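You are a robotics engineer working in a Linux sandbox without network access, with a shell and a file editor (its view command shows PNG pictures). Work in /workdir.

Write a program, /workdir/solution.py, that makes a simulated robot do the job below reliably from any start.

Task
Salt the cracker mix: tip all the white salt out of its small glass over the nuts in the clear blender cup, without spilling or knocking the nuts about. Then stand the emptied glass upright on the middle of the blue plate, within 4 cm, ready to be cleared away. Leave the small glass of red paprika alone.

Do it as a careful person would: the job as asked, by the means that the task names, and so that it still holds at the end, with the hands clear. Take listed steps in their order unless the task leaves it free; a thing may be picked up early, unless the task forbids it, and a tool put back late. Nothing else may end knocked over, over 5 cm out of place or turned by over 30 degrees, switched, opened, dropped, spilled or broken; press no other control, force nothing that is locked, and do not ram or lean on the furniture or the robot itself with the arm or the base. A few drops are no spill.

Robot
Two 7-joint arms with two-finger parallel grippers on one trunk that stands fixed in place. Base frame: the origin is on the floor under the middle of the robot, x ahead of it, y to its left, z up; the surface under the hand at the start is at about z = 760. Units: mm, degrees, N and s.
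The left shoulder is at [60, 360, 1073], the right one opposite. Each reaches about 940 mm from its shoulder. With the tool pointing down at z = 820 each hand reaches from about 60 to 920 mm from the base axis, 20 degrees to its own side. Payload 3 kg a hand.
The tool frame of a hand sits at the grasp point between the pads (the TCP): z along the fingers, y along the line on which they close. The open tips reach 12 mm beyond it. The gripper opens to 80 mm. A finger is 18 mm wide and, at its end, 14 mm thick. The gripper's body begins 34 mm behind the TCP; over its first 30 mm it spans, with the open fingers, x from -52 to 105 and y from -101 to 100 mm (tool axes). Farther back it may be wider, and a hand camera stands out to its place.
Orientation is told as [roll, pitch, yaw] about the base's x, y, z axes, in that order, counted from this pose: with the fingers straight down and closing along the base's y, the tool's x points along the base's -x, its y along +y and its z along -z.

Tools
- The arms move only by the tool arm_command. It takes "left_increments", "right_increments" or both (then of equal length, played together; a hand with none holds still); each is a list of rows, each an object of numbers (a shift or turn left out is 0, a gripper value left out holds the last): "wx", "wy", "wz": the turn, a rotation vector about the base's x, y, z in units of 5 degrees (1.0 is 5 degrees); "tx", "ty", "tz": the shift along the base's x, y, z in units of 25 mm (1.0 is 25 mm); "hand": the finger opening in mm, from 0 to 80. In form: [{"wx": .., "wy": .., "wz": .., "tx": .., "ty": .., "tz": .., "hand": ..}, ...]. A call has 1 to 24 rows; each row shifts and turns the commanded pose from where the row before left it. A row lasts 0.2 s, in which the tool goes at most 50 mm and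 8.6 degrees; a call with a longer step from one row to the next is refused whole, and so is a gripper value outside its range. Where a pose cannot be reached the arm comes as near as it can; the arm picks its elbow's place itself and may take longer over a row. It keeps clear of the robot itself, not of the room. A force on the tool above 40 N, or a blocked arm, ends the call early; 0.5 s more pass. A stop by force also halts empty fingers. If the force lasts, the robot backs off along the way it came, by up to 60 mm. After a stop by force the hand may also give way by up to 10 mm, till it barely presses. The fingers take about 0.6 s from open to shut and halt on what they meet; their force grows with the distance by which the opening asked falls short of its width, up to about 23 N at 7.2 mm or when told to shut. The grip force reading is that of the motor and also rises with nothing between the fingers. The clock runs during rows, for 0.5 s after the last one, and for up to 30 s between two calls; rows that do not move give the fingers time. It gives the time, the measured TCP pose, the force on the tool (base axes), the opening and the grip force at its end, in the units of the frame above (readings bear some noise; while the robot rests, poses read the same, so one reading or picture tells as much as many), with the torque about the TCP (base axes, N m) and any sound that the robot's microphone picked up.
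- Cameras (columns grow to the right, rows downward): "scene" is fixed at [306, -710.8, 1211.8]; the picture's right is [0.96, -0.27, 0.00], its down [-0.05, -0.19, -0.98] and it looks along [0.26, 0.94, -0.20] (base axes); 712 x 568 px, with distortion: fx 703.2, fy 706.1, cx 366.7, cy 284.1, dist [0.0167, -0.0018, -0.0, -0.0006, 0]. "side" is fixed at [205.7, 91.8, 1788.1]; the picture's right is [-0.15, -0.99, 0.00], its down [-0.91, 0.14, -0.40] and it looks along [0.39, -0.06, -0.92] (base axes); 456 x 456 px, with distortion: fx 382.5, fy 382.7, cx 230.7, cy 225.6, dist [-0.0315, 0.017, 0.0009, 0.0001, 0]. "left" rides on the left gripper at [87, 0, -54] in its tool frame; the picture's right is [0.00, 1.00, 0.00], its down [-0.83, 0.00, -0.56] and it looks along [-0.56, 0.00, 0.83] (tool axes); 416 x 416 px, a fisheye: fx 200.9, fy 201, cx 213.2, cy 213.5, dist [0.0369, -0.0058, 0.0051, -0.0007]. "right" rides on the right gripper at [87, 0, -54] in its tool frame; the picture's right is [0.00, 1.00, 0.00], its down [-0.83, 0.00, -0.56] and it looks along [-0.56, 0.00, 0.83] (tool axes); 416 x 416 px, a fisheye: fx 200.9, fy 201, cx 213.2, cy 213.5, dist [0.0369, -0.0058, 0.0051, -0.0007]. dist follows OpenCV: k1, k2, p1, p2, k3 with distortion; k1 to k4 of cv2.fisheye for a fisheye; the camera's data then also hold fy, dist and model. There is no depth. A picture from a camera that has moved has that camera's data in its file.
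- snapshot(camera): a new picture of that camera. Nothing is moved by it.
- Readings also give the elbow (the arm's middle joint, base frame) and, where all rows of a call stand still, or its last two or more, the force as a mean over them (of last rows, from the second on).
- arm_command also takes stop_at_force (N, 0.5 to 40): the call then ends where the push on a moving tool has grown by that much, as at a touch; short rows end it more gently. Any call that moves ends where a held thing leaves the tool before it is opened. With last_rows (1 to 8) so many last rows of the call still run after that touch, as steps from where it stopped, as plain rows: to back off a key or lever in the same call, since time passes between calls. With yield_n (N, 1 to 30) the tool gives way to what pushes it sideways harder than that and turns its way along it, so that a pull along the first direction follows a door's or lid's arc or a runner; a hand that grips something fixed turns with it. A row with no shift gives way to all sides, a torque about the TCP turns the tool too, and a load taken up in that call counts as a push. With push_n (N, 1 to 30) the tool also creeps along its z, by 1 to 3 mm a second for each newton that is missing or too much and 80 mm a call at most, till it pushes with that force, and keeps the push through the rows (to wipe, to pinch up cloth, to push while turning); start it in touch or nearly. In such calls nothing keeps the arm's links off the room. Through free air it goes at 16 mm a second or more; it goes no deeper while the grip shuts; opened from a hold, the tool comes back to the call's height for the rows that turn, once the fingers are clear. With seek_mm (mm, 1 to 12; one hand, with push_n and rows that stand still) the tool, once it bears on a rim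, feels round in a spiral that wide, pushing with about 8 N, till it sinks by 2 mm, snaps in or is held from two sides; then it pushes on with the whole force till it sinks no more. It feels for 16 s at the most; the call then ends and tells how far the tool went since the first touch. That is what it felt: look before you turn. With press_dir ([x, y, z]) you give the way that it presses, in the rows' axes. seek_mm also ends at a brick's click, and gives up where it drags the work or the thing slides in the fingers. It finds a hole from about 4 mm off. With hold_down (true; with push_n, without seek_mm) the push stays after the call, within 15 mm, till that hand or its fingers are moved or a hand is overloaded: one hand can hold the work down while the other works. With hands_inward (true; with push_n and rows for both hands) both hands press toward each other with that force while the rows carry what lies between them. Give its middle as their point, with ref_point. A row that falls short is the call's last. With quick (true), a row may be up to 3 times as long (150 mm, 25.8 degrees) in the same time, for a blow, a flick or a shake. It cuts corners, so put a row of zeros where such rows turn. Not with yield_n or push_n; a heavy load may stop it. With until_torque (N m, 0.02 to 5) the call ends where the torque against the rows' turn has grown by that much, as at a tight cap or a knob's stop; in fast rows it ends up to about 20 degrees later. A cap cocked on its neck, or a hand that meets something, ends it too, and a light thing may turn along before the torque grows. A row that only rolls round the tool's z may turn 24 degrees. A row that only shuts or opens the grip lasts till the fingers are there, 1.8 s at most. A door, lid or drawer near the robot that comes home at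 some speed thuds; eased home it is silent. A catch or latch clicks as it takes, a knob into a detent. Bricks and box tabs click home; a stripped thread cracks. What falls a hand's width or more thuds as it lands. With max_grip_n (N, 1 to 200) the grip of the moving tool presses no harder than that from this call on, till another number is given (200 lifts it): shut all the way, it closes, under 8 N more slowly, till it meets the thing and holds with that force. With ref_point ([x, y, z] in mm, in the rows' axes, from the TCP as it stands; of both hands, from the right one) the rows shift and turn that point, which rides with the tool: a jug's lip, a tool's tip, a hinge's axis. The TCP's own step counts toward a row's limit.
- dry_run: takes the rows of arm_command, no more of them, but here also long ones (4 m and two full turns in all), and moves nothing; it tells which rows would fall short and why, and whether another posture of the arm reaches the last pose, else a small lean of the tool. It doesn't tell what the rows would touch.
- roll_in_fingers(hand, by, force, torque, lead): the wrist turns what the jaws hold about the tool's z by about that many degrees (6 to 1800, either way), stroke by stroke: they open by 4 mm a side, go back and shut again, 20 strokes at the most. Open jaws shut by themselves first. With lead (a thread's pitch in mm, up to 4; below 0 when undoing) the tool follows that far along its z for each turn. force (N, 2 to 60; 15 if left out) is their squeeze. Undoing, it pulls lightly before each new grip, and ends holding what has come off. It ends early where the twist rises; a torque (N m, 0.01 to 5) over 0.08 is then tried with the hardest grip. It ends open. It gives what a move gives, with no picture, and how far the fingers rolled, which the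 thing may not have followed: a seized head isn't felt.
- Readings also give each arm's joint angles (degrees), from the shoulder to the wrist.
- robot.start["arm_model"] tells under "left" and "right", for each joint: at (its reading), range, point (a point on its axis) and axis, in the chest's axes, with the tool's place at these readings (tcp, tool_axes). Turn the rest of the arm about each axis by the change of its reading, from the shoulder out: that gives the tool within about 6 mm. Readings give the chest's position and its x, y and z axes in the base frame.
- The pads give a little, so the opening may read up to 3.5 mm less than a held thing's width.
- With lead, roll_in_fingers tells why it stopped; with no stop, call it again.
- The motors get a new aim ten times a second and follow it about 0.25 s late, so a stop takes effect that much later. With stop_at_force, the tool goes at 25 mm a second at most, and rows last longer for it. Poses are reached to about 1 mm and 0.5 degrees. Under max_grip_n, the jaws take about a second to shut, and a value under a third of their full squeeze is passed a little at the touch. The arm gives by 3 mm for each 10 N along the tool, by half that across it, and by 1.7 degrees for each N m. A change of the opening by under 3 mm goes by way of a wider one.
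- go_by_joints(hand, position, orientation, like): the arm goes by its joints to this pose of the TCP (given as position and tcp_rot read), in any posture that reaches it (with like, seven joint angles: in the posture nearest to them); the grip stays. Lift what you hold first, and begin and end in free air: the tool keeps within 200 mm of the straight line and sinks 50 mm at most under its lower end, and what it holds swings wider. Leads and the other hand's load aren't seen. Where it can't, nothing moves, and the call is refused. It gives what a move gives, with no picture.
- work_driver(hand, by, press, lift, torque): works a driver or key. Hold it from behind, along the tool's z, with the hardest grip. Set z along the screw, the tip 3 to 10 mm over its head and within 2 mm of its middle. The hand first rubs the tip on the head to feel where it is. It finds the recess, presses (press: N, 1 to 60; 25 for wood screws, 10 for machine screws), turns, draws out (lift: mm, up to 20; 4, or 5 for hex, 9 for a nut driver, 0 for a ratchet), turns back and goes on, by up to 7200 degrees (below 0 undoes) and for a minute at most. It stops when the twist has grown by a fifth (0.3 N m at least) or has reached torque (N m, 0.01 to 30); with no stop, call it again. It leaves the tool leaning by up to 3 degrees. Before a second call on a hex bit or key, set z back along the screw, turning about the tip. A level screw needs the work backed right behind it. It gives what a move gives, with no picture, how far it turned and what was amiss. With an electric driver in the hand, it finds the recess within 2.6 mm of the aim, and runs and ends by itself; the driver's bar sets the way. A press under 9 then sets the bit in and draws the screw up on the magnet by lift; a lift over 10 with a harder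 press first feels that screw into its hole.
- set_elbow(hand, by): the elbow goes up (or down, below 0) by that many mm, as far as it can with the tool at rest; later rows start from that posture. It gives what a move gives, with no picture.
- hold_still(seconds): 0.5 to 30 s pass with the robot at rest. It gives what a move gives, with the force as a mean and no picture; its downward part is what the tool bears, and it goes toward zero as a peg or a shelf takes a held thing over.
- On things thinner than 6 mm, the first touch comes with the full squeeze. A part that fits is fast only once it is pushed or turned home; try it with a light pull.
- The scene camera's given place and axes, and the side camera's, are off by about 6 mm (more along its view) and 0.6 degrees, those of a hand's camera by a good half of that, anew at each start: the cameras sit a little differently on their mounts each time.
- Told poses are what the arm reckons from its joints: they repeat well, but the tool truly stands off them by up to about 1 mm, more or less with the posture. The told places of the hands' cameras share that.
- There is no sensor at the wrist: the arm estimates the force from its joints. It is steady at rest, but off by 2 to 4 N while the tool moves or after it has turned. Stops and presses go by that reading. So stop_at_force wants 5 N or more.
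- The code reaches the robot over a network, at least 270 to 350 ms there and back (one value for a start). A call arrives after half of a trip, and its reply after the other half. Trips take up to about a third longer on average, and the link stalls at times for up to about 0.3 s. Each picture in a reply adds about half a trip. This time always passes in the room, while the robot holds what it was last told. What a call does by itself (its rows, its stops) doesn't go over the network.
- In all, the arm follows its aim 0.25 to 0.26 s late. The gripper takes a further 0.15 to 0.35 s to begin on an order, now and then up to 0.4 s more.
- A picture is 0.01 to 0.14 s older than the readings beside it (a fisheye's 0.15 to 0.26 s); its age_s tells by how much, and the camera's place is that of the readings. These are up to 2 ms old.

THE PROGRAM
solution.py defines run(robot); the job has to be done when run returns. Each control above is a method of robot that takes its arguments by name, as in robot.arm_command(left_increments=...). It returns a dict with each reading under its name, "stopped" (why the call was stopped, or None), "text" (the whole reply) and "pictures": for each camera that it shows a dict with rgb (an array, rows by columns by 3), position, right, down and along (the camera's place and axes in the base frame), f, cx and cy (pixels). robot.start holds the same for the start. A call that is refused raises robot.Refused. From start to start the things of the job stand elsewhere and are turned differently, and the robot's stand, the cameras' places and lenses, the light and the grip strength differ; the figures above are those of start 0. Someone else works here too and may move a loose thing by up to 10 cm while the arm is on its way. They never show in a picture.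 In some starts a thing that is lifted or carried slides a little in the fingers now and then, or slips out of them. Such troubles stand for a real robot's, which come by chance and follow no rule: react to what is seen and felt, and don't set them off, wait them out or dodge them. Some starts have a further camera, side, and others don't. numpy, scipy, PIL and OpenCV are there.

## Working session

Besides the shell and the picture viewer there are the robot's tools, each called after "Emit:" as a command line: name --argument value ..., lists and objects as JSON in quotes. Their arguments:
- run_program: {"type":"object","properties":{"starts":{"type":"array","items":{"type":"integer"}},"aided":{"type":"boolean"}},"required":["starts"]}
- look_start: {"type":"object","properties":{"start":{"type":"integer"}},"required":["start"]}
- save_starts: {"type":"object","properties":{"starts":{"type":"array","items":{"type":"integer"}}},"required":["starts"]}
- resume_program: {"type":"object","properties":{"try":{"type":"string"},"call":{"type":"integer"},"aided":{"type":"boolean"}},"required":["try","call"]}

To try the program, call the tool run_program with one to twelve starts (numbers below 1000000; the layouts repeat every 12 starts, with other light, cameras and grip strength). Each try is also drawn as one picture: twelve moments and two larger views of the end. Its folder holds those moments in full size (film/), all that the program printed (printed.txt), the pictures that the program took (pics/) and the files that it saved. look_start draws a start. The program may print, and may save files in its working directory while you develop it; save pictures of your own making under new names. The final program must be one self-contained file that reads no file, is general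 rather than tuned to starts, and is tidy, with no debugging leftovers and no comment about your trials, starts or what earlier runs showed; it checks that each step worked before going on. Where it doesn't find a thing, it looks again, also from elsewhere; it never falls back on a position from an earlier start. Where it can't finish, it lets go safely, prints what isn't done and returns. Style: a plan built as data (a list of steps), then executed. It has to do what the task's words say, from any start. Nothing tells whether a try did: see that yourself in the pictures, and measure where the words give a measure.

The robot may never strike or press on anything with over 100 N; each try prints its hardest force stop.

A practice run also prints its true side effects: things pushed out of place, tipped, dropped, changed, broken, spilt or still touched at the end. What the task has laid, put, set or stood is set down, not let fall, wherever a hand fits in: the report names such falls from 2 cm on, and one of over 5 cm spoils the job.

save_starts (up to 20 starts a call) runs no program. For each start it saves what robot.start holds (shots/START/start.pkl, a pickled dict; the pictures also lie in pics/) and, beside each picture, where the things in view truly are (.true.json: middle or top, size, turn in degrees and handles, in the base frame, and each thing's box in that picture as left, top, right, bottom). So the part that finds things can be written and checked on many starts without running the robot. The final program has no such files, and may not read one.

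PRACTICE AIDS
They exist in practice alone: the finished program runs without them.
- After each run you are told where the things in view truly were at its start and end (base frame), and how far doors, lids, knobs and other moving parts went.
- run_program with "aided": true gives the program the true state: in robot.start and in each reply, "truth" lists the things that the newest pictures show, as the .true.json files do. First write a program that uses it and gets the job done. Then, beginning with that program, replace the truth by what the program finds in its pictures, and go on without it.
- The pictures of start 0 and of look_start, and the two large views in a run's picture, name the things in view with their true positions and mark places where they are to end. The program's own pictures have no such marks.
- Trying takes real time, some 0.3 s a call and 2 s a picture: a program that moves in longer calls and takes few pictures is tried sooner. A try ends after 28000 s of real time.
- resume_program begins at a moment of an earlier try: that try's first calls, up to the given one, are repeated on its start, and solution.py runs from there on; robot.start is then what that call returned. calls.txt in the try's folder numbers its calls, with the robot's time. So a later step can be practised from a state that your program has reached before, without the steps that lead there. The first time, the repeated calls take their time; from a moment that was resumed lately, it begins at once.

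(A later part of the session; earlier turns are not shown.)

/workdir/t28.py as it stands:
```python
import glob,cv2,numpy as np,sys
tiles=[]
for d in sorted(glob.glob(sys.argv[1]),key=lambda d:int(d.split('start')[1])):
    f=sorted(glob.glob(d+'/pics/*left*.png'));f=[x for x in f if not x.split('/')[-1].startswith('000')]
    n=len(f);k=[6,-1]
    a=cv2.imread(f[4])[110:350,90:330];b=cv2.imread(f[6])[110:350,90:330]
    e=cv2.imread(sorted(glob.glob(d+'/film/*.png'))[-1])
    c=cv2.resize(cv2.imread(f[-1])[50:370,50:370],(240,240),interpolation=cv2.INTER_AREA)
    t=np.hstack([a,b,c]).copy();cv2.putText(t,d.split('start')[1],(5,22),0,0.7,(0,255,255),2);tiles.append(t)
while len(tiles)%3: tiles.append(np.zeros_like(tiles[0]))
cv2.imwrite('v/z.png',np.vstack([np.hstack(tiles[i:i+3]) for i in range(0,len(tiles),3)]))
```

View /workdir/v/z.png

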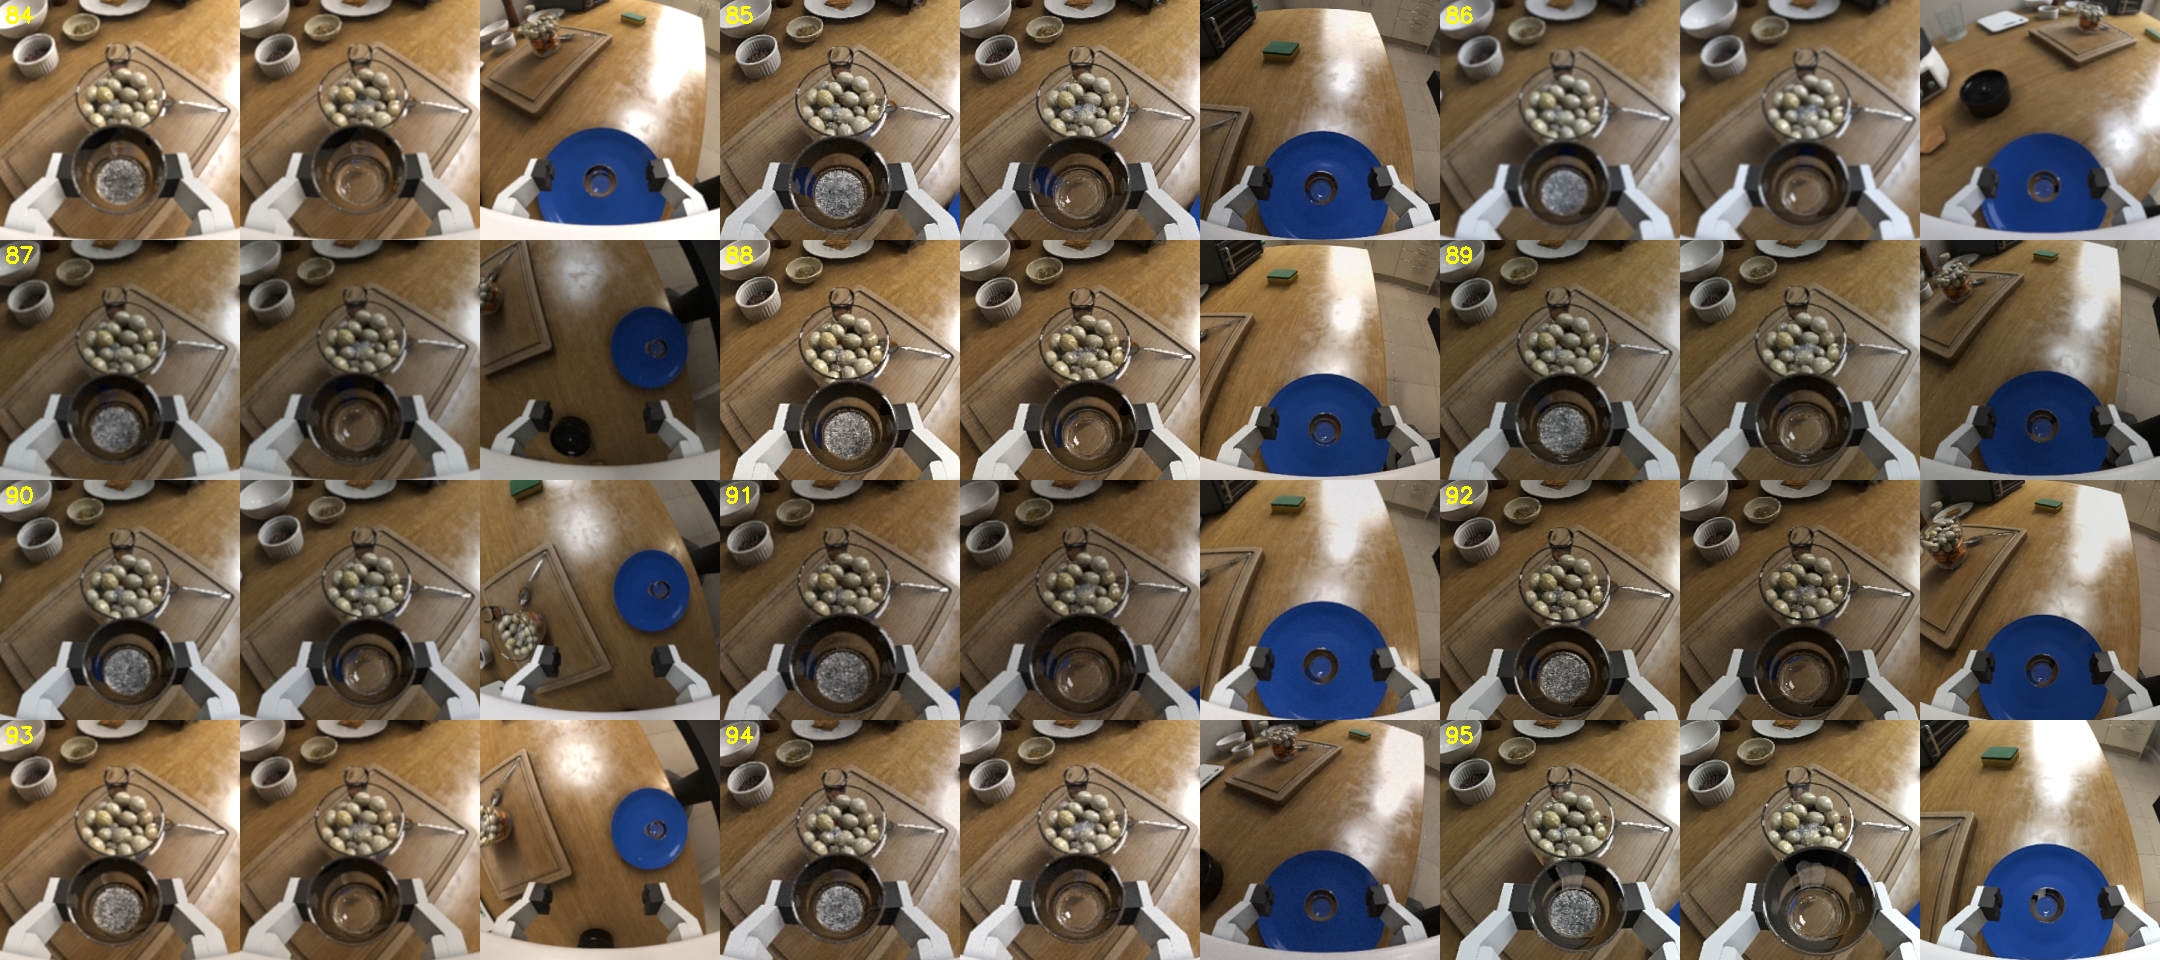

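Emit:
run_program --starts '[1000,1001,1002,1003,1004,1005,1006,1007,1008,1009,1010,1011]'

```text
start 1000: the program ran to its end; ended at 61 s after 29 calls; force stops 0; side effects: none; picture: runs/015_start1000/film.png
truly, at the start (base frame, mm): salt glass middle [878.0, -9.0, 816.0], turned -146.0 degrees; blender cup middle [848.0, -99.0, 838.0], turned -90.0 degrees; side plate top [502.0, -38.0, 766.0], turned 175.0 degrees; macadamia nut middle [820.0, -121.0, 861.0], turned 117.0 degrees; macadamia nut middle [818.0, -97.0, 867.0], turned 6.0 degrees; macadamia nut middle [838.0, -132.0, 862.0], turned 95.0 degrees; macadamia nut middle [854.0, -136.0, 871.0], turned 177.0 degrees; macadamia nut middle [832.0, -111.0, 859.0], turned 166.0 degrees; macadamia nut middle [824.0, -81.0, 865.0], turned 160.0 degrees; macadamia nut middle [831.0, -126.0, 846.0], turned -126.0 degrees; macadamia nut middle [852.0, -116.0, 862.0], turned 25.0 degrees; macadamia nut middle [819.0, -102.0, 848.0], turned 174.0 degrees; macadamia nut middle [874.0, -131.0, 870.0], turned 39.0 degrees; macadamia nut middle [841.0, -94.0, 860.0], turned 30.0 degrees; macadamia nut middle [863.0, -133.0, 855.0], turned 1.0 degrees; macadamia nut middle [872.0, -110.0, 868.0], turned -2.0 degrees
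truly, at the end (base frame, mm): salt glass middle [499.0, -48.0, 794.0], turned -158.0 degrees; blender cup middle [848.0, -99.0, 838.0], turned -90.0 degrees; side plate top [502.0, -38.0, 766.0], turned 175.0 degrees; side plate middle [502.0, -38.0, 770.0], turned 175.0 degrees; macadamia nut middle [818.0, -97.0, 866.0], turned 6.0 degrees; macadamia nut middle [824.0, -81.0, 865.0], turned 160.0 degrees; macadamia nut middle [819.0, -102.0, 848.0], turned 174.0 degrees; macadamia nut middle [820.0, -121.0, 860.0], turned 117.0 degrees; macadamia nut middle [836.0, -68.0, 861.0], turned 24.0 degrees; macadamia nut middle [832.0, -112.0, 859.0], turned 166.0 degrees; macadamia nut middle [842.0, -77.0, 854.0], turned 10.0 degrees; macadamia nut middle [841.0, -94.0, 860.0], turned 29.0 degrees; macadamia nut middle [831.0, -126.0, 846.0], turned -126.0 degrees; macadamia nut middle [838.0, -132.0, 862.0], turned 96.0 degrees; macadamia nut middle [853.0, -64.0, 864.0], turned 174.0 degrees; macadamia nut middle [858.0, -83.0, 860.0], turned 39.0 degrees
Done: the salt glass was emptied over the nuts and stands on the middle of the plate.

start 1001: the program ran to its end; ended at 66 s after 31 calls; force stops 0; side effects: none; picture: runs/015_start1001/film.png
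truly, at the start (base frame, mm): salt glass middle [734.0, 40.0, 816.0], turned 102.0 degrees; blender cup middle [798.0, -99.0, 838.0], turned -90.0 degrees; side plate top [454.0, 132.0, 766.0], turned -21.0 degrees; macadamia nut middle [768.0, -97.0, 867.0], turned 6.0 degrees; macadamia nut middle [804.0, -136.0, 871.0], turned 177.0 degrees; macadamia nut middle [774.0, -81.0, 865.0], turned 160.0 degrees; macadamia nut middle [782.0, -111.0, 859.0], turned 166.0 degrees; macadamia nut middle [802.0, -116.0, 862.0], turned 25.0 degrees; macadamia nut middle [791.0, -94.0, 860.0], turned 30.0 degrees; macadamia nut middle [786.0, -67.0, 861.0], turned 24.0 degrees; macadamia nut middle [822.0, -110.0, 868.0], turned -2.0 degrees; macadamia nut middle [792.0, -77.0, 854.0], turned 9.0 degrees; macadamia nut middle [821.0, -93.0, 868.0], turned -2.0 degrees; macadamia nut middle [809.0, -97.0, 857.0], turned 50.0 degrees; macadamia nut middle [808.0, -82.0, 861.0], turned 39.0 degrees; macadamia nut middle [803.0, -64.0, 864.0], turned 174.0 degrees
truly, at the end (base frame, mm): salt glass middle [462.0, 125.0, 794.0], turned 88.0 degrees; blender cup middle [798.0, -99.0, 838.0], turned -90.0 degrees; side plate top [454.0, 132.0, 766.0], turned -21.0 degrees; side plate middle [454.0, 132.0, 770.0], turned -21.0 degrees; blender beater middle [710.0, 320.0, 788.0], turned to -0.0 degrees (shut 0.0, open 360.0); black blender lid middle [710.0, 320.0, 783.0], turned -70.0 degrees; macadamia nut middle [786.0, -67.0, 861.0], turned 24.0 degrees; macadamia nut middle [774.0, -80.0, 865.0], turned 160.0 degrees; macadamia nut middle [768.0, -97.0, 866.0], turned 6.0 degrees; macadamia nut middle [803.0, -64.0, 864.0], turned 174.0 degrees; macadamia nut middle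 [792.0, -77.0, 853.0], turned 10.0 degrees; macadamia nut middle [791.0, -94.0, 860.0], turned 30.0 degrees; macadamia nut middle [808.0, -82.0, 860.0], turned 38.0 degrees; macadamia nut middle [822.0, -69.0, 861.0], turned -33.0 degrees; macadamia nut middle [770.0, -121.0, 860.0], turned 117.0 degrees; macadamia nut middle [782.0, -112.0, 859.0], turned 166.0 degrees
truly, parts that move: blender beater turns from 0 (shut) to 360 (open) degrees: -0 at the start, -0 to -0 on the way, -0 at the end
Done: the salt glass was emptied over the nuts and stands on the middle of the plate.

start 1002: the program ran to its end; ended at 66 s after 31 calls; force stops 0; side effects: none; picture: runs/015_start1002/film.png
truly, at the start (base frame, mm): salt glass middle [891.0, 40.0, 816.0], turned 109.0 degrees; blender cup middle [848.0, -99.0, 838.0], turned -90.0 degrees; side plate top [545.0, -51.0, 766.0], turned 111.0 degrees
truly, at the end (base frame, mm): salt glass middle [546.0, -53.0, 794.0], turned 86.0 degrees; blender cup middle [848.0, -99.0, 838.0], turned -90.0 degrees; side plate top [545.0, -51.0, 766.0], turned 111.0 degrees; macadamia nut middle [818.0, -96.0, 866.0], turned 7.0 degrees; macadamia nut middle [824.0, -80.0, 865.0], turned 161.0 degrees; macadamia nut middle [820.0, -121.0, 860.0], turned 117.0 degrees; macadamia nut middle [836.0, -67.0, 860.0], turned 24.0 degrees; macadamia nut middle [832.0, -112.0, 859.0], turned 165.0 degrees; macadamia nut middle [841.0, -94.0, 860.0], turned 30.0 degrees; macadamia nut middle [853.0, -64.0, 864.0], turned 174.0 degrees; macadamia nut middle [842.0, -77.0, 853.0], turned 10.0 degrees; macadamia nut middle [838.0, -132.0, 862.0], turned 99.0 degrees; macadamia nut middle [854.0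, -136.0, 871.0], turned 179.0 degrees; macadamia nut middle [858.0, -82.0, 860.0], turned 38.0 degrees; macadamia nut middle [853.0, -117.0, 862.0], turned 31.0 degrees; macadamia nut middle [859.0, -97.0, 857.0], turned 50.0 degrees
Done: the salt glass was emptied over the nuts and stands on the middle of the plate.

start 1003: the program ran to its end; ended at 61 s after 29 calls; force stops 0; side effects: none; picture: runs/015_start1003/film.png
truly, at the start (base frame, mm): salt glass middle [723.0, -22.0, 816.0], turned -51.0 degrees; blender cup middle [798.0, -149.0, 838.0], turned -90.0 degrees; side plate top [520.0, -109.0, 766.0], turned 91.0 degrees; macadamia nut middle [770.0, -171.0, 861.0], turned 117.0 degrees; macadamia nut middle [768.0, -147.0, 867.0], turned 6.0 degrees; macadamia nut middle [788.0, -181.0, 862.0], turned 95.0 degrees; macadamia nut middle [804.0, -186.0, 871.0], turned 177.0 degrees; macadamia nut middle [782.0, -161.0, 859.0], turned 166.0 degrees; macadamia nut middle [774.0, -131.0, 865.0], turned 160.0 degrees; macadamia nut middle [802.0, -166.0, 862.0], turned 25.0 degrees; macadamia nut middle [824.0, -180.0, 870.0], turned 39.0 degrees; blender beater middle [710.0, 270.0, 788.0], turned to -0.0 degrees (shut 0.0, open 360.0); black blender lid middle [710.0, 270.0, 783.0], turned -70.0 degrees; macadamia nut middle [791.0, -144.0, 860.0], turned 30.0 degrees; macadamia nut middle [813.0, -183.0, 855.0], turned 1.0 degrees; macadamia nut middle [822.0, -160.0, 868.0], turned -2.0 degrees
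truly, at the end (base frame, mm): salt glass middle [522.0, -110.0, 794.0], turned -70.0 degrees; blender cup middle [798.0, -149.0, 838.0], turned -90.0 degrees; side plate top [520.0, -109.0, 766.0], turned 91.0 degrees; side plate middle [520.0, -109.0, 770.0], turned 91.0 degrees; macadamia nut middle [768.0, -147.0, 866.0], turned 6.0 degrees; macadamia nut middle [774.0, -130.0, 865.0], turned 160.0 degrees; macadamia nut middle [770.0, -171.0, 860.0], turned 117.0 degrees; macadamia nut middle [786.0, -117.0, 861.0], turned 24.0 degrees; macadamia nut middle [782.0, -161.0, 859.0], turned 166.0 degrees; macadamia nut middle [792.0, -127.0, 854.0], turned 9.0 degrees; macadamia nut middle [791.0, -144.0, 860.0], turned 30.0 degrees; macadamia nut middle [788.0, -181.0, 862.0], turned 95.0 degrees; macadamia nut middle [803.0, -114.0, 864.0], turned 174.0 degrees; macadamia nut middle [808.0, -132.0, 860.0], turned 38.0 degrees; macadamia nut middle [803.0, -166.0, 862.0], turned 26.0 degrees; macadamia nut middle [810.0, -119.0, 850.0], turned -136.0 degrees
truly, parts that move: blender beater turns from 0 (shut) to 360 (open) degrees: -0 at the start, -0 to -0 on the way, -0 at the end
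Done: the salt glass was emptied over the nuts and stands on the middle of the plate.

start 1004: the program ran to its end; ended at 62 s after 29 calls; force stops 0; side effects: none; picture: runs/015_start1004/film.png
truly, at the start (base frame, mm): salt glass middle [796.0, -5.0, 816.0], turned 54.0 degrees; blender cup middle [798.0, -99.0, 838.0], turned -90.0 degrees; side plate top [512.0, 59.0, 766.0], turned -23.0 degrees; macadamia nut middle [770.0, -121.0, 861.0], turned 117.0 degrees; macadamia nut middle [768.0, -97.0, 867.0], turned 6.0 degrees; macadamia nut middle [804.0, -136.0, 871.0], turned 177.0 degrees; macadamia nut middle [788.0, -132.0, 862.0], turned 95.0 degrees; macadamia nut middle [782.0, -111.0, 859.0], turned 166.0 degrees; macadamia nut middle [774.0, -81.0, 865.0], turned 160.0 degrees; macadamia nut middle [802.0, -116.0, 862.0], turned 25.0 degrees; macadamia nut middle [824.0, -131.0, 870.0], turned 39.0 degrees; macadamia nut middle [791.0, -94.0, 860.0], turned 30.0 degrees; macadamia nut middle [822.0, -110.0, 868.0], turned -2.0 degrees; macadamia nut middle [786.0, -68.0, 861.0], turned 24.0 degrees; macadamia nut middle [821.0, -93.0, 868.0], turned -2.0 degrees; macadamia nut middle [809.0, -97.0, 857.0], turned 50.0 degrees
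truly, at the end (base frame, mm): salt glass middle [514.0, 60.0, 794.0], turned 43.0 degrees; blender cup middle [798.0, -99.0, 838.0], turned -90.0 degrees; side plate top [512.0, 59.0, 766.0], turned -23.0 degrees; side plate middle [512.0, 59.0, 770.0], turned -23.0 degrees; macadamia nut middle [774.0, -81.0, 865.0], turned 160.0 degrees; macadamia nut middle [768.0, -97.0, 866.0], turned 6.0 degrees; macadamia nut middle [786.0, -68.0, 861.0], turned 24.0 degrees; macadamia nut middle [792.0, -77.0, 854.0], turned 9.0 degrees; macadamia nut middle [803.0, -64.0, 864.0], turned 174.0 degrees; macadamia nut middle [770.0, -121.0, 860.0], turned 117.0 degrees; macadamia nut middle [791.0, -94.0, 860.0], turned 30.0 degrees; macadamia nut middle [782.0, -112.0, 859.0], turned 166.0 degrees; macadamia nut middle [808.0, -83.0, 860.0], turned 38.0 degrees; blender beater middle [710.0, 320.0, 788.0], turned to -0.0 degrees (shut 0.0, open 360.0); black blender lid middle [710.0, 320.0, 783.0], turned -70.0 degrees; macadamia nut middle [822.0, -69.0, 861.0], turned -33.0 degrees
truly, parts that move: blender beater turns from 0 (shut) to 360 (open) degrees: -0 at the start, -0 to -0 on the way, -0 at the end
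Done: the salt glass was emptied over the nuts and stands on the middle of the plate.

start 1005: the program ran to its end; ended at 68 s after 31 calls; force stops 0; side effects: none; picture: runs/015_start1005/film.png
truly, at the start (base frame, mm): salt glass middle [851.0, 32.0, 816.0], turned 52.0 degrees; blender cup middle [798.0, -99.0, 838.0], turned -90.0 degrees; side plate top [452.0, 58.0, 766.0], turned -107.0 degrees; macadamia nut middle [770.0, -121.0, 861.0], turned 117.0 degrees; macadamia nut middle [768.0, -97.0, 867.0], turned 6.0 degrees; macadamia nut middle [804.0, -136.0, 871.0], turned 177.0 degrees; macadamia nut middle [788.0, -131.0, 862.0], turned 95.0 degrees; macadamia nut middle [782.0, -111.0, 859.0], turned 166.0 degrees; macadamia nut middle [774.0, -81.0, 865.0], turned 160.0 degrees; macadamia nut middle [802.0, -116.0, 862.0], turned 25.0 degrees; macadamia nut middle [824.0, -130.0, 870.0], turned 39.0 degrees; macadamia nut middle [791.0, -94.0, 860.0], turned 30.0 degrees; macadamia nut middle [822.0, -110.0, 868.0], turned -2.0 degrees; macadamia nut middle [813.0, -133.0, 855.0], turned 1.0 degrees; macadamia nut middle [786.0, -67.0, 861.0], turned 24.0 degrees; macadamia nut middle [821.0, -93.0, 868.0], turned -2.0 degrees
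truly, at the end (base frame, mm): salt glass middle [456.0, 51.0, 794.0], turned 27.0 degrees; blender cup middle [798.0, -99.0, 838.0], turned -90.0 degrees; side plate top [452.0, 58.0, 766.0], turned -107.0 degrees; macadamia nut middle [774.0, -80.0, 865.0], turned 161.0 degrees; macadamia nut middle [768.0, -96.0, 866.0], turned 6.0 degrees; macadamia nut middle [786.0, -67.0, 860.0], turned 24.0 degrees; macadamia nut middle [803.0, -64.0, 864.0], turned 174.0 degrees; side plate middle [452.0, 58.0, 770.0], turned -107.0 degrees; macadamia nut middle [792.0, -77.0, 853.0], turned 10.0 degrees; macadamia nut middle [791.0, -94.0, 860.0], turned 30.0 degrees; macadamia nut middle [770.0, -121.0, 860.0], turned 117.0 degrees; macadamia nut middle [782.0, -112.0, 859.0], turned 165.0 degrees; macadamia nut middle [808.0, -82.0, 860.0], turned 38.0 degrees; macadamia nut middle [810.0, -69.0, 850.0], turned -136.0 degrees; macadamia nut middle [822.0, -69.0, 861.0], turned -33.0 degrees; macadamia nut middle [809.0, -97.0, 857.0], turned 50.0 degrees
truly, parts that move: blender beater turns from 0 (shut) to 360 (open) degrees: -0 at the start, -0 to -0 on the way, -0 at the end
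Done: the salt glass was emptied over the nuts and stands on the middle of the plate.

start 1006: the program ran to its end; ended at 65 s after 29 calls; force stops 0; side effects: none; picture: runs/015_start1006/film.png
truly, at the start (base frame, mm): salt glass middle [730.0, -2.0, 816.0], turned 128.0 degrees; blender cup middle [798.0, -149.0, 838.0], turned -90.0 degrees; side plate top [480.0, 180.0, 766.0], turned -95.0 degrees; macadamia nut middle [804.0, -186.0, 871.0], turned 177.0 degrees; macadamia nut middle [770.0, -171.0, 861.0], turned 117.0 degrees; macadamia nut middle [788.0, -181.0, 862.0], turned 95.0 degrees; macadamia nut middle [768.0, -147.0, 867.0], turned 6.0 degrees; macadamia nut middle [782.0, -161.0, 859.0], turned 166.0 degrees; macadamia nut middle [824.0, -180.0, 870.0], turned 39.0 degrees; macadamia nut middle [774.0, -131.0, 865.0], turned 160.0 degrees; macadamia nut middle [802.0, -166.0, 862.0], turned 25.0 degrees; blender beater middle [710.0, 270.0, 788.0], turned to -0.0 degrees (shut 0.0, open 360.0); macadamia nut middle [791.0, -144.0, 860.0], turned 30.0 degrees; macadamia nut middle [822.0, -160.0, 868.0], turned -2.0 degrees; black blender lid middle [710.0, 270.0, 783.0], turned -70.0 degrees; macadamia nut middle [821.0, -143.0, 868.0], turned -2.0 degrees
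truly, at the end (base frame, mm): salt glass middle [482.0, 181.0, 794.0], turned 129.0 degrees; blender cup middle [798.0, -149.0, 838.0], turned -90.0 degrees; side plate top [480.0, 180.0, 766.0], turned -95.0 degrees; side plate middle [480.0, 180.0, 770.0], turned -95.0 degrees; blender beater middle [710.0, 270.0, 788.0], turned to -0.0 degrees (shut 0.0, open 360.0); black blender lid middle [710.0, 270.0, 783.0], turned -70.0 degrees; pulse button middle [817.0, 384.0, 804.0], slid to -0.0 (shut 0.0, open 3.0); wooden spatula middle [670.0, 540.0, 766.0], turned -82.0 degrees; blender switch middle [809.0, 428.0, 804.0], turned to 0.0 degrees (shut 0.0, open 60.0); macadamia nut middle [804.0, -186.0, 871.0], turned 178.0 degrees; macadamia nut middle [770.0, -171.0, 860.0], turned 117.0 degrees; macadamia nut middle [788.0, -181.0, 862.0], turned 96.0 degrees; macadamia nut middle [768.0, -147.0, 866.0], turned 6.0 degrees; macadamia nut middle [782.0, -162.0, 859.0], turned 166.0 degrees; macadamia nut middle [823.0, -180.0, 870.0], turned 41.0 degrees; macadamia nut middle [774.0, -130.0, 865.0], turned 160.0 degrees
truly, parts that move: blender beater turns from 0 (shut) to 360 (open) degrees: -0 at the start, -0 to -0 on the way, -0 at the end; pulse button slides from 0 (shut) to 3 (open) mm: -0 at the start, -0 to -0 on the way, -0 at the end; blender switch turns from 0 (shut) to 60 (open) degrees: 0 at the start, 0 to 0 on the way, 0 at the end
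Done: the salt glass was emptied over the nuts and stands on the middle of the plate.

start 1007: the program ran to its end; ended at 65 s after 29 calls; force stops 0; side effects: none; picture: runs/015_start1007/film.png
truly, at the start (base frame, mm): salt glass middle [792.0, -58.0, 816.0], turned 155.0 degrees; blender cup middle [798.0, -149.0, 838.0], turned -90.0 degrees; side plate top [525.0, -162.0, 766.0], turned -4.0 degrees; side plate middle [525.0, -162.0, 770.0], turned -4.0 degrees; macadamia nut middle [770.0, -171.0, 861.0], turned 117.0 degrees; macadamia nut middle [768.0, -147.0, 867.0], turned 6.0 degrees; macadamia nut middle [788.0, -182.0, 862.0], turned 95.0 degrees
truly, at the end (base frame, mm): salt glass middle [526.0, -165.0, 794.0], turned 132.0 degrees; blender cup middle [798.0, -149.0, 838.0], turned -90.0 degrees; side plate top [525.0, -162.0, 766.0], turned -4.0 degrees; side plate middle [525.0, -162.0, 770.0], turned -4.0 degrees; macadamia nut middle [768.0, -147.0, 866.0], turned 6.0 degrees; macadamia nut middle [770.0, -171.0, 860.0], turned 117.0 degrees; macadamia nut middle [774.0, -130.0, 865.0], turned 161.0 degrees; macadamia nut middle [782.0, -162.0, 859.0], turned 165.0 degrees; macadamia nut middle [781.0, -176.0, 846.0], turned -126.0 degrees; macadamia nut middle [786.0, -118.0, 861.0], turned 24.0 degrees; macadamia nut middle [788.0, -182.0, 862.0], turned 100.0 degrees; macadamia nut middle [791.0, -144.0, 860.0], turned 30.0 degrees; macadamia nut middle [792.0, -127.0, 853.0], turned 10.0 degrees; teaspoon middle [747.0, -254.0, 795.0], turned 36.0 degrees; macadamia nut middle [803.0, -167.0, 862.0], turned 30.0 degrees; macadamia nut middle [804.0, -186.0, 871.0], turned 179.0 degrees
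Done: the salt glass was emptied over the nuts and stands on the middle of the plate.

start 1008: the program ran to its end; ended at 63 s after 29 calls; force stops 0; side effects: none; picture: runs/015_start1008/film.png
truly, at the start (base frame, mm): salt glass middle [731.0, 79.0, 816.0], turned -10.0 degrees; blender cup middle [748.0, -49.0, 838.0], turned -90.0 degrees; side plate top [448.0, 185.0, 766.0], turned 20.0 degrees; macadamia nut middle [754.0, -86.0, 871.0], turned 177.0 degrees; macadamia nut middle [738.0, -81.0, 862.0], turned 95.0 degrees; macadamia nut middle [720.0, -71.0, 861.0], turned 117.0 degrees; macadamia nut middle [718.0, -47.0, 867.0], turned 6.0 degrees; macadamia nut middle [774.0, -80.0, 870.0], turned 39.0 degrees; macadamia nut middle [732.0, -61.0, 859.0], turned 166.0 degrees; macadamia nut middle [752.0, -66.0, 862.0], turned 25.0 degrees; macadamia nut middle [724.0, -31.0, 865.0], turned 160.0 degrees; macadamia nut middle [772.0, -60.0, 868.0], turned -2.0 degrees; macadamia nut middle [741.0, -44.0, 860.0], turned 30.0 degrees; macadamia nut middle [771.0, -43.0, 868.0], turned -2.0 degrees; macadamia nut middle [736.0, -17.0, 861.0], turned 24.0 degrees; macadamia nut middle [758.0, -32.0, 861.0], turned 39.0 degrees
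truly, at the end (base frame, mm): salt glass middle [451.0, 184.0, 794.0], turned -16.0 degrees; blender cup middle [748.0, -49.0, 838.0], turned -90.0 degrees; side plate top [448.0, 185.0, 766.0], turned 20.0 degrees; side plate middle [448.0, 185.0, 770.0], turned 20.0 degrees; blender beater middle [660.0, 370.0, 788.0], turned to -0.0 degrees (shut 0.0, open 360.0); black blender lid middle [660.0, 370.0, 783.0], turned -70.0 degrees; macadamia nut middle [724.0, -30.0, 865.0], turned 161.0 degrees; macadamia nut middle [736.0, -17.0, 860.0], turned 24.0 degrees; macadamia nut middle [718.0, -46.0, 866.0], turned 6.0 degrees; macadamia nut middle [742.0, -27.0, 853.0], turned 10.0 degrees; macadamia nut middle [753.0, -14.0, 864.0], turned 174.0 degrees; macadamia nut middle [754.0, -86.0, 871.0], turned 179.0 degrees; macadamia nut middle [738.0, -82.0, 862.0], turned 99.0 degrees; macadamia nut middle [720.0, -71.0, 860.0], turned 117.0 degrees; macadamia nut middle [741.0, -44.0, 860.0], turned 30.0 degrees; macadamia nut middle [774.0, -80.0, 870.0], turned 41.0 degrees
truly, parts that move: blender beater turns from 0 (shut) to 360 (open) degrees: -0 at the start, -0 to -0 on the way, -0 at the end
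Done: the salt glass was emptied over the nuts and stands on the middle of the plate.

start 1009: the program ran to its end; ended at 63 s after 29 calls; force stops 0; side effects: none; picture: runs/015_start1009/film.png
truly, at the start (base frame, mm): salt glass middle [746.0, 39.0, 816.0], turned 167.0 degrees; blender cup middle [798.0, -49.0, 838.0], turned -90.0 degrees; side plate top [511.0, -88.0, 766.0], turned 5.0 degrees; side plate middle [511.0, -88.0, 770.0], turned 5.0 degrees; macadamia nut middle [770.0, -71.0, 861.0], turned 117.0 degrees; macadamia nut middle [768.0, -47.0, 867.0], turned 6.0 degrees; macadamia nut middle [788.0, -82.0, 862.0], turned 95.0 degrees; macadamia nut middle [804.0, -86.0, 871.0], turned 177.0 degrees; macadamia nut middle [782.0, -61.0, 859.0], turned 166.0 degrees; macadamia nut middle [774.0, -31.0, 865.0], turned 160.0 degrees
truly, at the end (base frame, mm): salt glass middle [513.0, -89.0, 794.0], turned 146.0 degrees; blender cup middle [798.0, -49.0, 838.0], turned -90.0 degrees; side plate top [511.0, -88.0, 766.0], turned 5.0 degrees; side plate middle [511.0, -88.0, 770.0], turned 5.0 degrees; macadamia nut middle [768.0, -47.0, 866.0], turned 6.0 degrees; macadamia nut middle [770.0, -71.0, 860.0], turned 117.0 degrees; macadamia nut middle [774.0, -30.0, 865.0], turned 160.0 degrees; macadamia nut middle [782.0, -62.0, 859.0], turned 166.0 degrees; macadamia nut middle [788.0, -82.0, 862.0], turned 95.0 degrees; macadamia nut middle [786.0, -18.0, 861.0], turned 24.0 degrees; macadamia nut middle [791.0, -44.0, 860.0], turned 30.0 degrees; teaspoon middle [747.0, -154.0, 795.0], turned 36.0 degrees; macadamia nut middle [792.0, -27.0, 853.0], turned 9.0 degrees; macadamia nut middle [804.0, -86.0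, 871.0], turned 177.0 degrees; macadamia nut middle [803.0, -66.0, 862.0], turned 26.0 degrees; macadamia nut middle [803.0, -14.0, 864.0], turned 174.0 degrees
Done: the salt glass was emptied over the nuts and stands on the middle of the plate.

start 1010: the program ran to its end; ended at 69 s after 29 calls; force stops 0; side effects: none; picture: runs/015_start1010/film.png
truly, at the start (base frame, mm): salt glass middle [881.0, 53.0, 816.0], turned 34.0 degrees; blender cup middle [798.0, -49.0, 838.0], turned -90.0 degrees; side plate top [477.0, 379.0, 766.0], turned 82.0 degrees; macadamia nut middle [768.0, -47.0, 867.0], turned 6.0 degrees; macadamia nut middle [770.0, -71.0, 861.0], turned 117.0 degrees; macadamia nut middle [774.0, -31.0, 865.0], turned 160.0 degrees; macadamia nut middle [788.0, -82.0, 862.0], turned 95.0 degrees; macadamia nut middle [804.0, -86.0, 871.0], turned 177.0 degrees; macadamia nut middle [782.0, -61.0, 859.0], turned 166.0 degrees; macadamia nut middle [791.0, -44.0, 860.0], turned 30.0 degrees; macadamia nut middle [786.0, -18.0, 861.0], turned 24.0 degrees; side plate middle [477.0, 379.0, 770.0], turned 82.0 degrees; macadamia nut middle [802.0, -66.0, 862.0], turned 25.0 degrees
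truly, at the end (base frame, mm): salt glass middle [480.0, 377.0, 794.0], turned 58.0 degrees; blender cup middle [798.0, -49.0, 838.0], turned -90.0 degrees; side plate top [477.0, 379.0, 766.0], turned 82.0 degrees; side plate middle [477.0, 379.0, 770.0], turned 82.0 degrees; blender beater middle [710.0, 370.0, 788.0], turned to -0.0 degrees (shut 0.0, open 360.0); black blender lid middle [710.0, 370.0, 783.0], turned -70.0 degrees; wooden spatula middle [670.0, 640.0, 766.0], turned -82.0 degrees; pulse button middle [817.0, 483.0, 804.0], slid to -0.0 (shut 0.0, open 3.0); blender switch middle [809.0, 527.0, 804.0], turned to 0.0 degrees (shut 0.0, open 60.0); macadamia nut middle [768.0, -47.0, 866.0], turned 6.0 degrees; macadamia nut middle [770.0, -71.0, 860.0], turned 117.0 degrees; macadamia nut middle [774.0, -30.0, 865.0], turned 161.0 degrees; macadamia nut middle [804.0, -86.0, 871.0], turned 179.0 degrees; macadamia nut middle [788.0, -82.0, 862.0], turned 100.0 degrees; macadamia nut middle [782.0, -62.0, 859.0], turned 165.0 degrees; macadamia nut middle [791.0, -44.0, 860.0], turned 30.0 degrees
truly, parts that move: blender beater turns from 0 (shut) to 360 (open) degrees: -0 at the start, -0 to -0 on the way, -0 at the end; pulse button slides from 0 (shut) to 3 (open) mm: -0 at the start, -0 to -0 on the way, -0 at the end; blender switch turns from 0 (shut) to 60 (open) degrees: 0 at the start, 0 to 0 on the way, 0 at the end
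Done: the salt glass was emptied over the nuts and stands on the middle of the plate.

start 1011: the program ran to its end; ended at 71 s after 31 calls; force stops 0; side effects: none; picture: runs/015_start1011/film.png
truly, at the start (base frame, mm): salt glass middle [823.0, -56.0, 816.0], turned -26.0 degrees; blender cup middle [798.0, -149.0, 838.0], turned -90.0 degrees; side plate top [443.0, 107.0, 766.0], turned -157.0 degrees; macadamia nut middle [770.0, -171.0, 861.0], turned 117.0 degrees; macadamia nut middle [768.0, -147.0, 867.0], turned 6.0 degrees; macadamia nut middle [788.0, -181.0, 862.0], turned 95.0 degrees; macadamia nut middle [804.0, -186.0, 871.0], turned 177.0 degrees; macadamia nut middle [782.0, -161.0, 859.0], turned 166.0 degrees; macadamia nut middle [774.0, -131.0, 865.0], turned 160.0 degrees; macadamia nut middle [802.0, -166.0, 862.0], turned 25.0 degrees; macadamia nut middle [791.0, -144.0, 860.0], turned 30.0 degrees; macadamia nut middle [824.0, -180.0, 870.0], turned 39.0 degrees; macadamia nut middle [822.0, -160.0, 868.0], turned -2.0 degrees; macadamia nut middle [786.0, -117.0, 861.0], turned 24.0 degrees; macadamia nut middle [821.0, -143.0, 868.0], turned -2.0 degrees; macadamia nut middle [792.0, -127.0, 854.0], turned 9.0 degrees
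truly, at the end (base frame, mm): salt glass middle [447.0, 110.0, 794.0], turned -28.0 degrees; blender cup middle [798.0, -149.0, 838.0], turned -90.0 degrees; side plate top [443.0, 107.0, 766.0], turned -157.0 degrees; side plate middle [443.0, 107.0, 770.0], turned -157.0 degrees; blender beater middle [710.0, 270.0, 788.0], turned to -0.0 degrees (shut 0.0, open 360.0); black blender lid middle [710.0, 270.0, 783.0], turned -70.0 degrees; macadamia nut middle [786.0, -117.0, 860.0], turned 25.0 degrees; macadamia nut middle [774.0, -130.0, 865.0], turned 162.0 degrees; macadamia nut middle [803.0, -114.0, 864.0], turned 174.0 degrees; macadamia nut middle [768.0, -146.0, 866.0], turned 7.0 degrees; macadamia nut middle [792.0, -127.0, 853.0], turned 10.0 degrees; macadamia nut middle [770.0, -171.0, 860.0], turned 117.0 degrees; macadamia nut middle [788.0, -182.0, 862.0], turned 100.0 degrees; macadamia nut middle [804.0, -186.0, 871.0], turned 179.0 degrees; macadamia nut middle [791.0, -144.0, 860.0], turned 30.0 degrees; macadamia nut middle [822.0, -119.0, 861.0], turned -33.0 degrees
truly, parts that move: blender beater turns from 0 (shut) to 360 (open) degrees: -0 at the start, -0 to -0 on the way, -0 at the end
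Done: the salt glass was emptied over the nuts and stands on the middle of the plate.
```

```bash
cd /workdir; python3 t28.py 'runs/015*'; python3 -c "
import cv2;i=cv2.imread('v/z.png');cv2.imwrite('v/z.png',cv2.resize(i,None,fx=.8,fy=.8,interpolation=cv2.INTER_AREA))"; md5sum solution.py draft.py runs/014_start84/solution.py runs/015_start1011/solution.py; cat runs/01[45]*/printed.txt | sort | uniq -c; grep -n '#' solution.py | grep -v -- '-----' | cut -c1-150
```

```text
0d40f250226babbb1a2ca6ddf760ed32  solution.py
0d40f250226babbb1a2ca6ddf760ed32  draft.py
0d40f250226babbb1a2ca6ddf760ed32  runs/014_start84/solution.py
0d40f250226babbb1a2ca6ddf760ed32  runs/015_start1011/solution.py
     24 Done: the salt glass was emptied over the nuts and stands on the middle of the plate.
16:# Sizes and settings
20:TABLE, BOARD, PLATE_WELL = 760.0, 788.0, 766.0  # heights of the surfaces that things stand on
29:    supports: tuple  # what it may stand on
30:    channel: str  # the image in which the rim stands out
31:    thin: bool  # the rim shows as a thin line rather than as a step
41:GLASS_TAPER = 0.22  # change of the grip's width for each mm that the glass slides along its axis
48:REACH_RESERVE = 9.0  # a fully stretched arm loses hold of its elbow's place
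49:SIDE_GRIP_POSTURE = [25, 25, -5, 105, 75, 25, 85]  # elbow up, off the wall and its shelf
51:GRIP_PITCH = 24.0  # of the fingers, below the level
59:# Headings are given as a turn inward from the bearing of the target, seen from the shoulder.
62:# A search looks from these lookouts: how far beyond and left of the target, turn inward and pitch.
63:# Near the shoulder they are steep, so that the forearm need not fold back toward the shelf.
69:# The pour rolls the hand about its fingers: pitch, roll, and the lip's height over the cup's rim.
87:# Geometry
143:                  box_surface((-52, -21, -84), (-22, 21, -43)),  # the housing under the body
144:                  box_surface((76, -14, -82), (110, 14, -46))])  # the camera
145:HELD_AXES = aim(0, GRIP_PITCH).T  # forward, left and up of a held glass, in the tool frame
230:# Vision
392:# The arm
495:# The job: what is known, what is done, and how it is checked
521:    # Seeing
553:                # Once it is empty, only its whereabouts set the salt glass apart for sure.
563:    # Taking the glass
590:    # Pouring
612:    # Standing the glass on the plate
659:    # Checks
698:    # Getting out of trouble
723:# The plan and its execution
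779:        job.places.clear()  # a move that fails may have been aimed wrongly, or have shifted something
```

View /workdir/v/z.png

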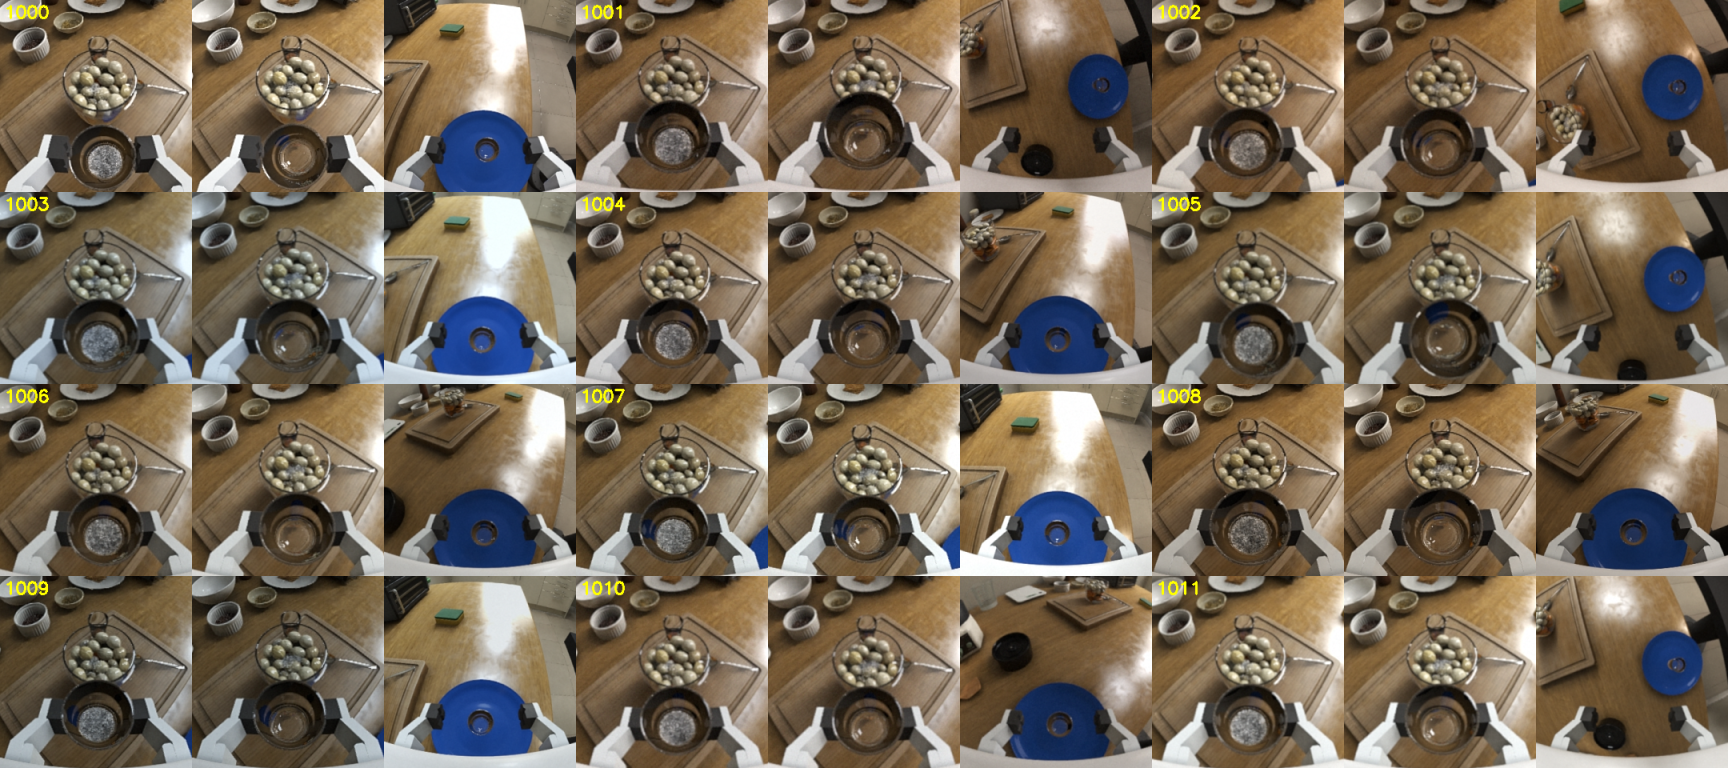

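```bash
cd /workdir; python3 - <<'E'
import glob,cv2,numpy as np
rows=[]
for s in (1000,1002):
    f=sorted(glob.glob(f'runs/015_start{s}/pics/*left*.png'))[4:9]
    rows.append(np.hstack([cv2.resize(cv2.imread(x)[200:380,110:310],None,fx=1.6,fy=1.6,interpolation=cv2.INTER_CUBIC) for x in f]))
cv2.imwrite('v/z.png',np.vstack(rows))
E
for d in runs/006_start54 runs/007_start72; do echo $d; grep -E '^(grip|lift|carry|tilt|tip|turn|set)' $d/dbg.txt | sed -E 's/^(.{14}).* w ([0-9.]+).*/\1 \2/' | tr '\n' ';'; echo; done
cat > solution.py <<'E'
def run(robot):
    print({k:v for k,v in robot.start.items() if k.startswith('left_grip') or k=='left_position'})
E
```

```text
runs/006_start54
grip the glass 39.4;lift the glass 40.6;carry the glas 40.6;tilt the glass 40.2;tip the salt o 40.2;turn the glass 39.8;carry the glas 39.8;set the glass  39.8;grip the glass 38.6;lift the glass 39.8;carry the glas 39.8;set the glass  39.8;grip the glass 38.6;lift the glass 39.8;carry the glas 39.8;set the glass  39.8;grip the glass 38.6;lift the glass 38.6;carry the glas 38.6;set the glass  38.6;
runs/007_start72
grip the glass 38.9;lift the glass 39.7;grip the glass 38.6;lift the glass 38.6;carry the glas 37.7;tilt the glass 37.7;tip the salt o 37.7;turn the glass 37.7;carry the glas 37.7;set the glass  37.7;
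```

View /workdir/v/z.png

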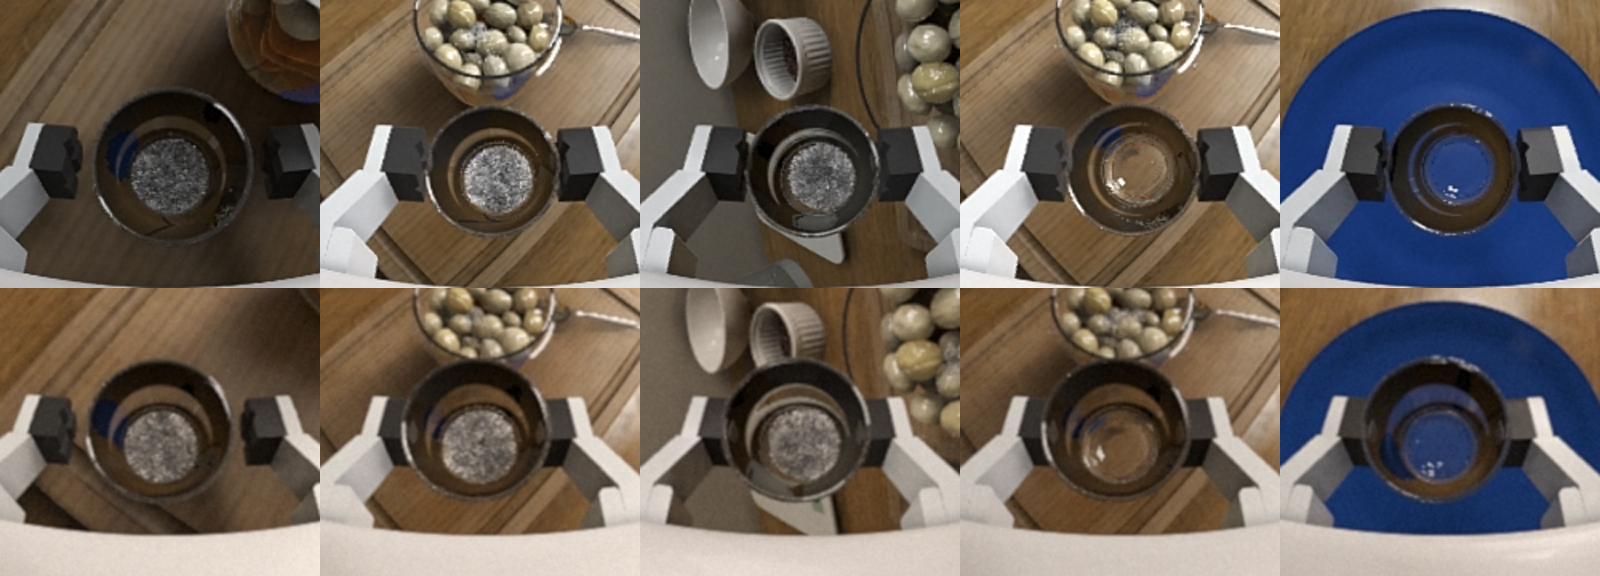

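Emit:
resume_program --try "015_start1000" --call 10

```text
start 1000: the program ran to its end; ended at 21 s after 0 calls; force stops 0; side effects: salt glass is still touched; picture: runs/016_start1000/film.png
truly, at the start (base frame, mm): salt glass middle [878.0, -9.0, 816.0], turned -146.0 degrees; blender cup middle [848.0, -99.0, 838.0], turned -90.0 degrees; side plate top [502.0, -38.0, 766.0], turned 175.0 degrees; macadamia nut middle [820.0, -121.0, 861.0], turned 117.0 degrees; macadamia nut middle [818.0, -97.0, 867.0], turned 6.0 degrees; macadamia nut middle [838.0, -132.0, 862.0], turned 95.0 degrees; macadamia nut middle [854.0, -136.0, 871.0], turned 177.0 degrees; macadamia nut middle [832.0, -111.0, 859.0], turned 166.0 degrees; macadamia nut middle [824.0, -81.0, 865.0], turned 160.0 degrees; macadamia nut middle [831.0, -126.0, 846.0], turned -126.0 degrees; macadamia nut middle [852.0, -116.0, 862.0], turned 25.0 degrees; macadamia nut middle [819.0, -102.0, 848.0], turned 174.0 degrees; macadamia nut middle [874.0, -131.0, 870.0], turned 39.0 degrees; macadamia nut middle [841.0, -94.0, 860.0], turned 30.0 degrees; macadamia nut middle [863.0, -133.0, 855.0], turned 1.0 degrees; macadamia nut middle [872.0, -110.0, 868.0], turned -2.0 degrees
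truly, at the end (base frame, mm): salt glass middle [878.0, -9.0, 816.0], turned -146.0 degrees; blender cup middle [848.0, -99.0, 838.0], turned -90.0 degrees; side plate top [502.0, -38.0, 766.0], turned 175.0 degrees; macadamia nut middle [860.0, -69.0, 850.0], turned -135.0 degrees; macadamia nut middle [872.0, -69.0, 861.0], turned -33.0 degrees; macadamia nut middle [853.0, -64.0, 864.0], turned 174.0 degrees; macadamia nut middle [836.0, -68.0, 861.0], turned 24.0 degrees; macadamia nut middle [874.0, -84.0, 852.0], turned -77.0 degrees; macadamia nut middle [842.0, -77.0, 854.0], turned 9.0 degrees; macadamia nut middle [858.0, -83.0, 861.0], turned 39.0 degrees; macadamia nut middle [886.0, -86.0, 864.0], turned 121.0 degrees; macadamia nut middle [871.0, -93.0, 868.0], turned -2.0 degrees; macadamia nut middle [859.0, -97.0, 857.0], turned 50.0 degrees; macadamia nut middle [824.0, -81.0, 865.0], turned 160.0 degrees; macadamia nut middle [841.0, -94.0, 860.0], turned 30.0 degrees; macadamia nut middle [889.0, -106.0, 860.0], turned 93.0 degrees
{'left_position': [875.7, -9.0, 830.6], 'left_grip_width': 39.6, 'left_grip_force': 22.4}
```

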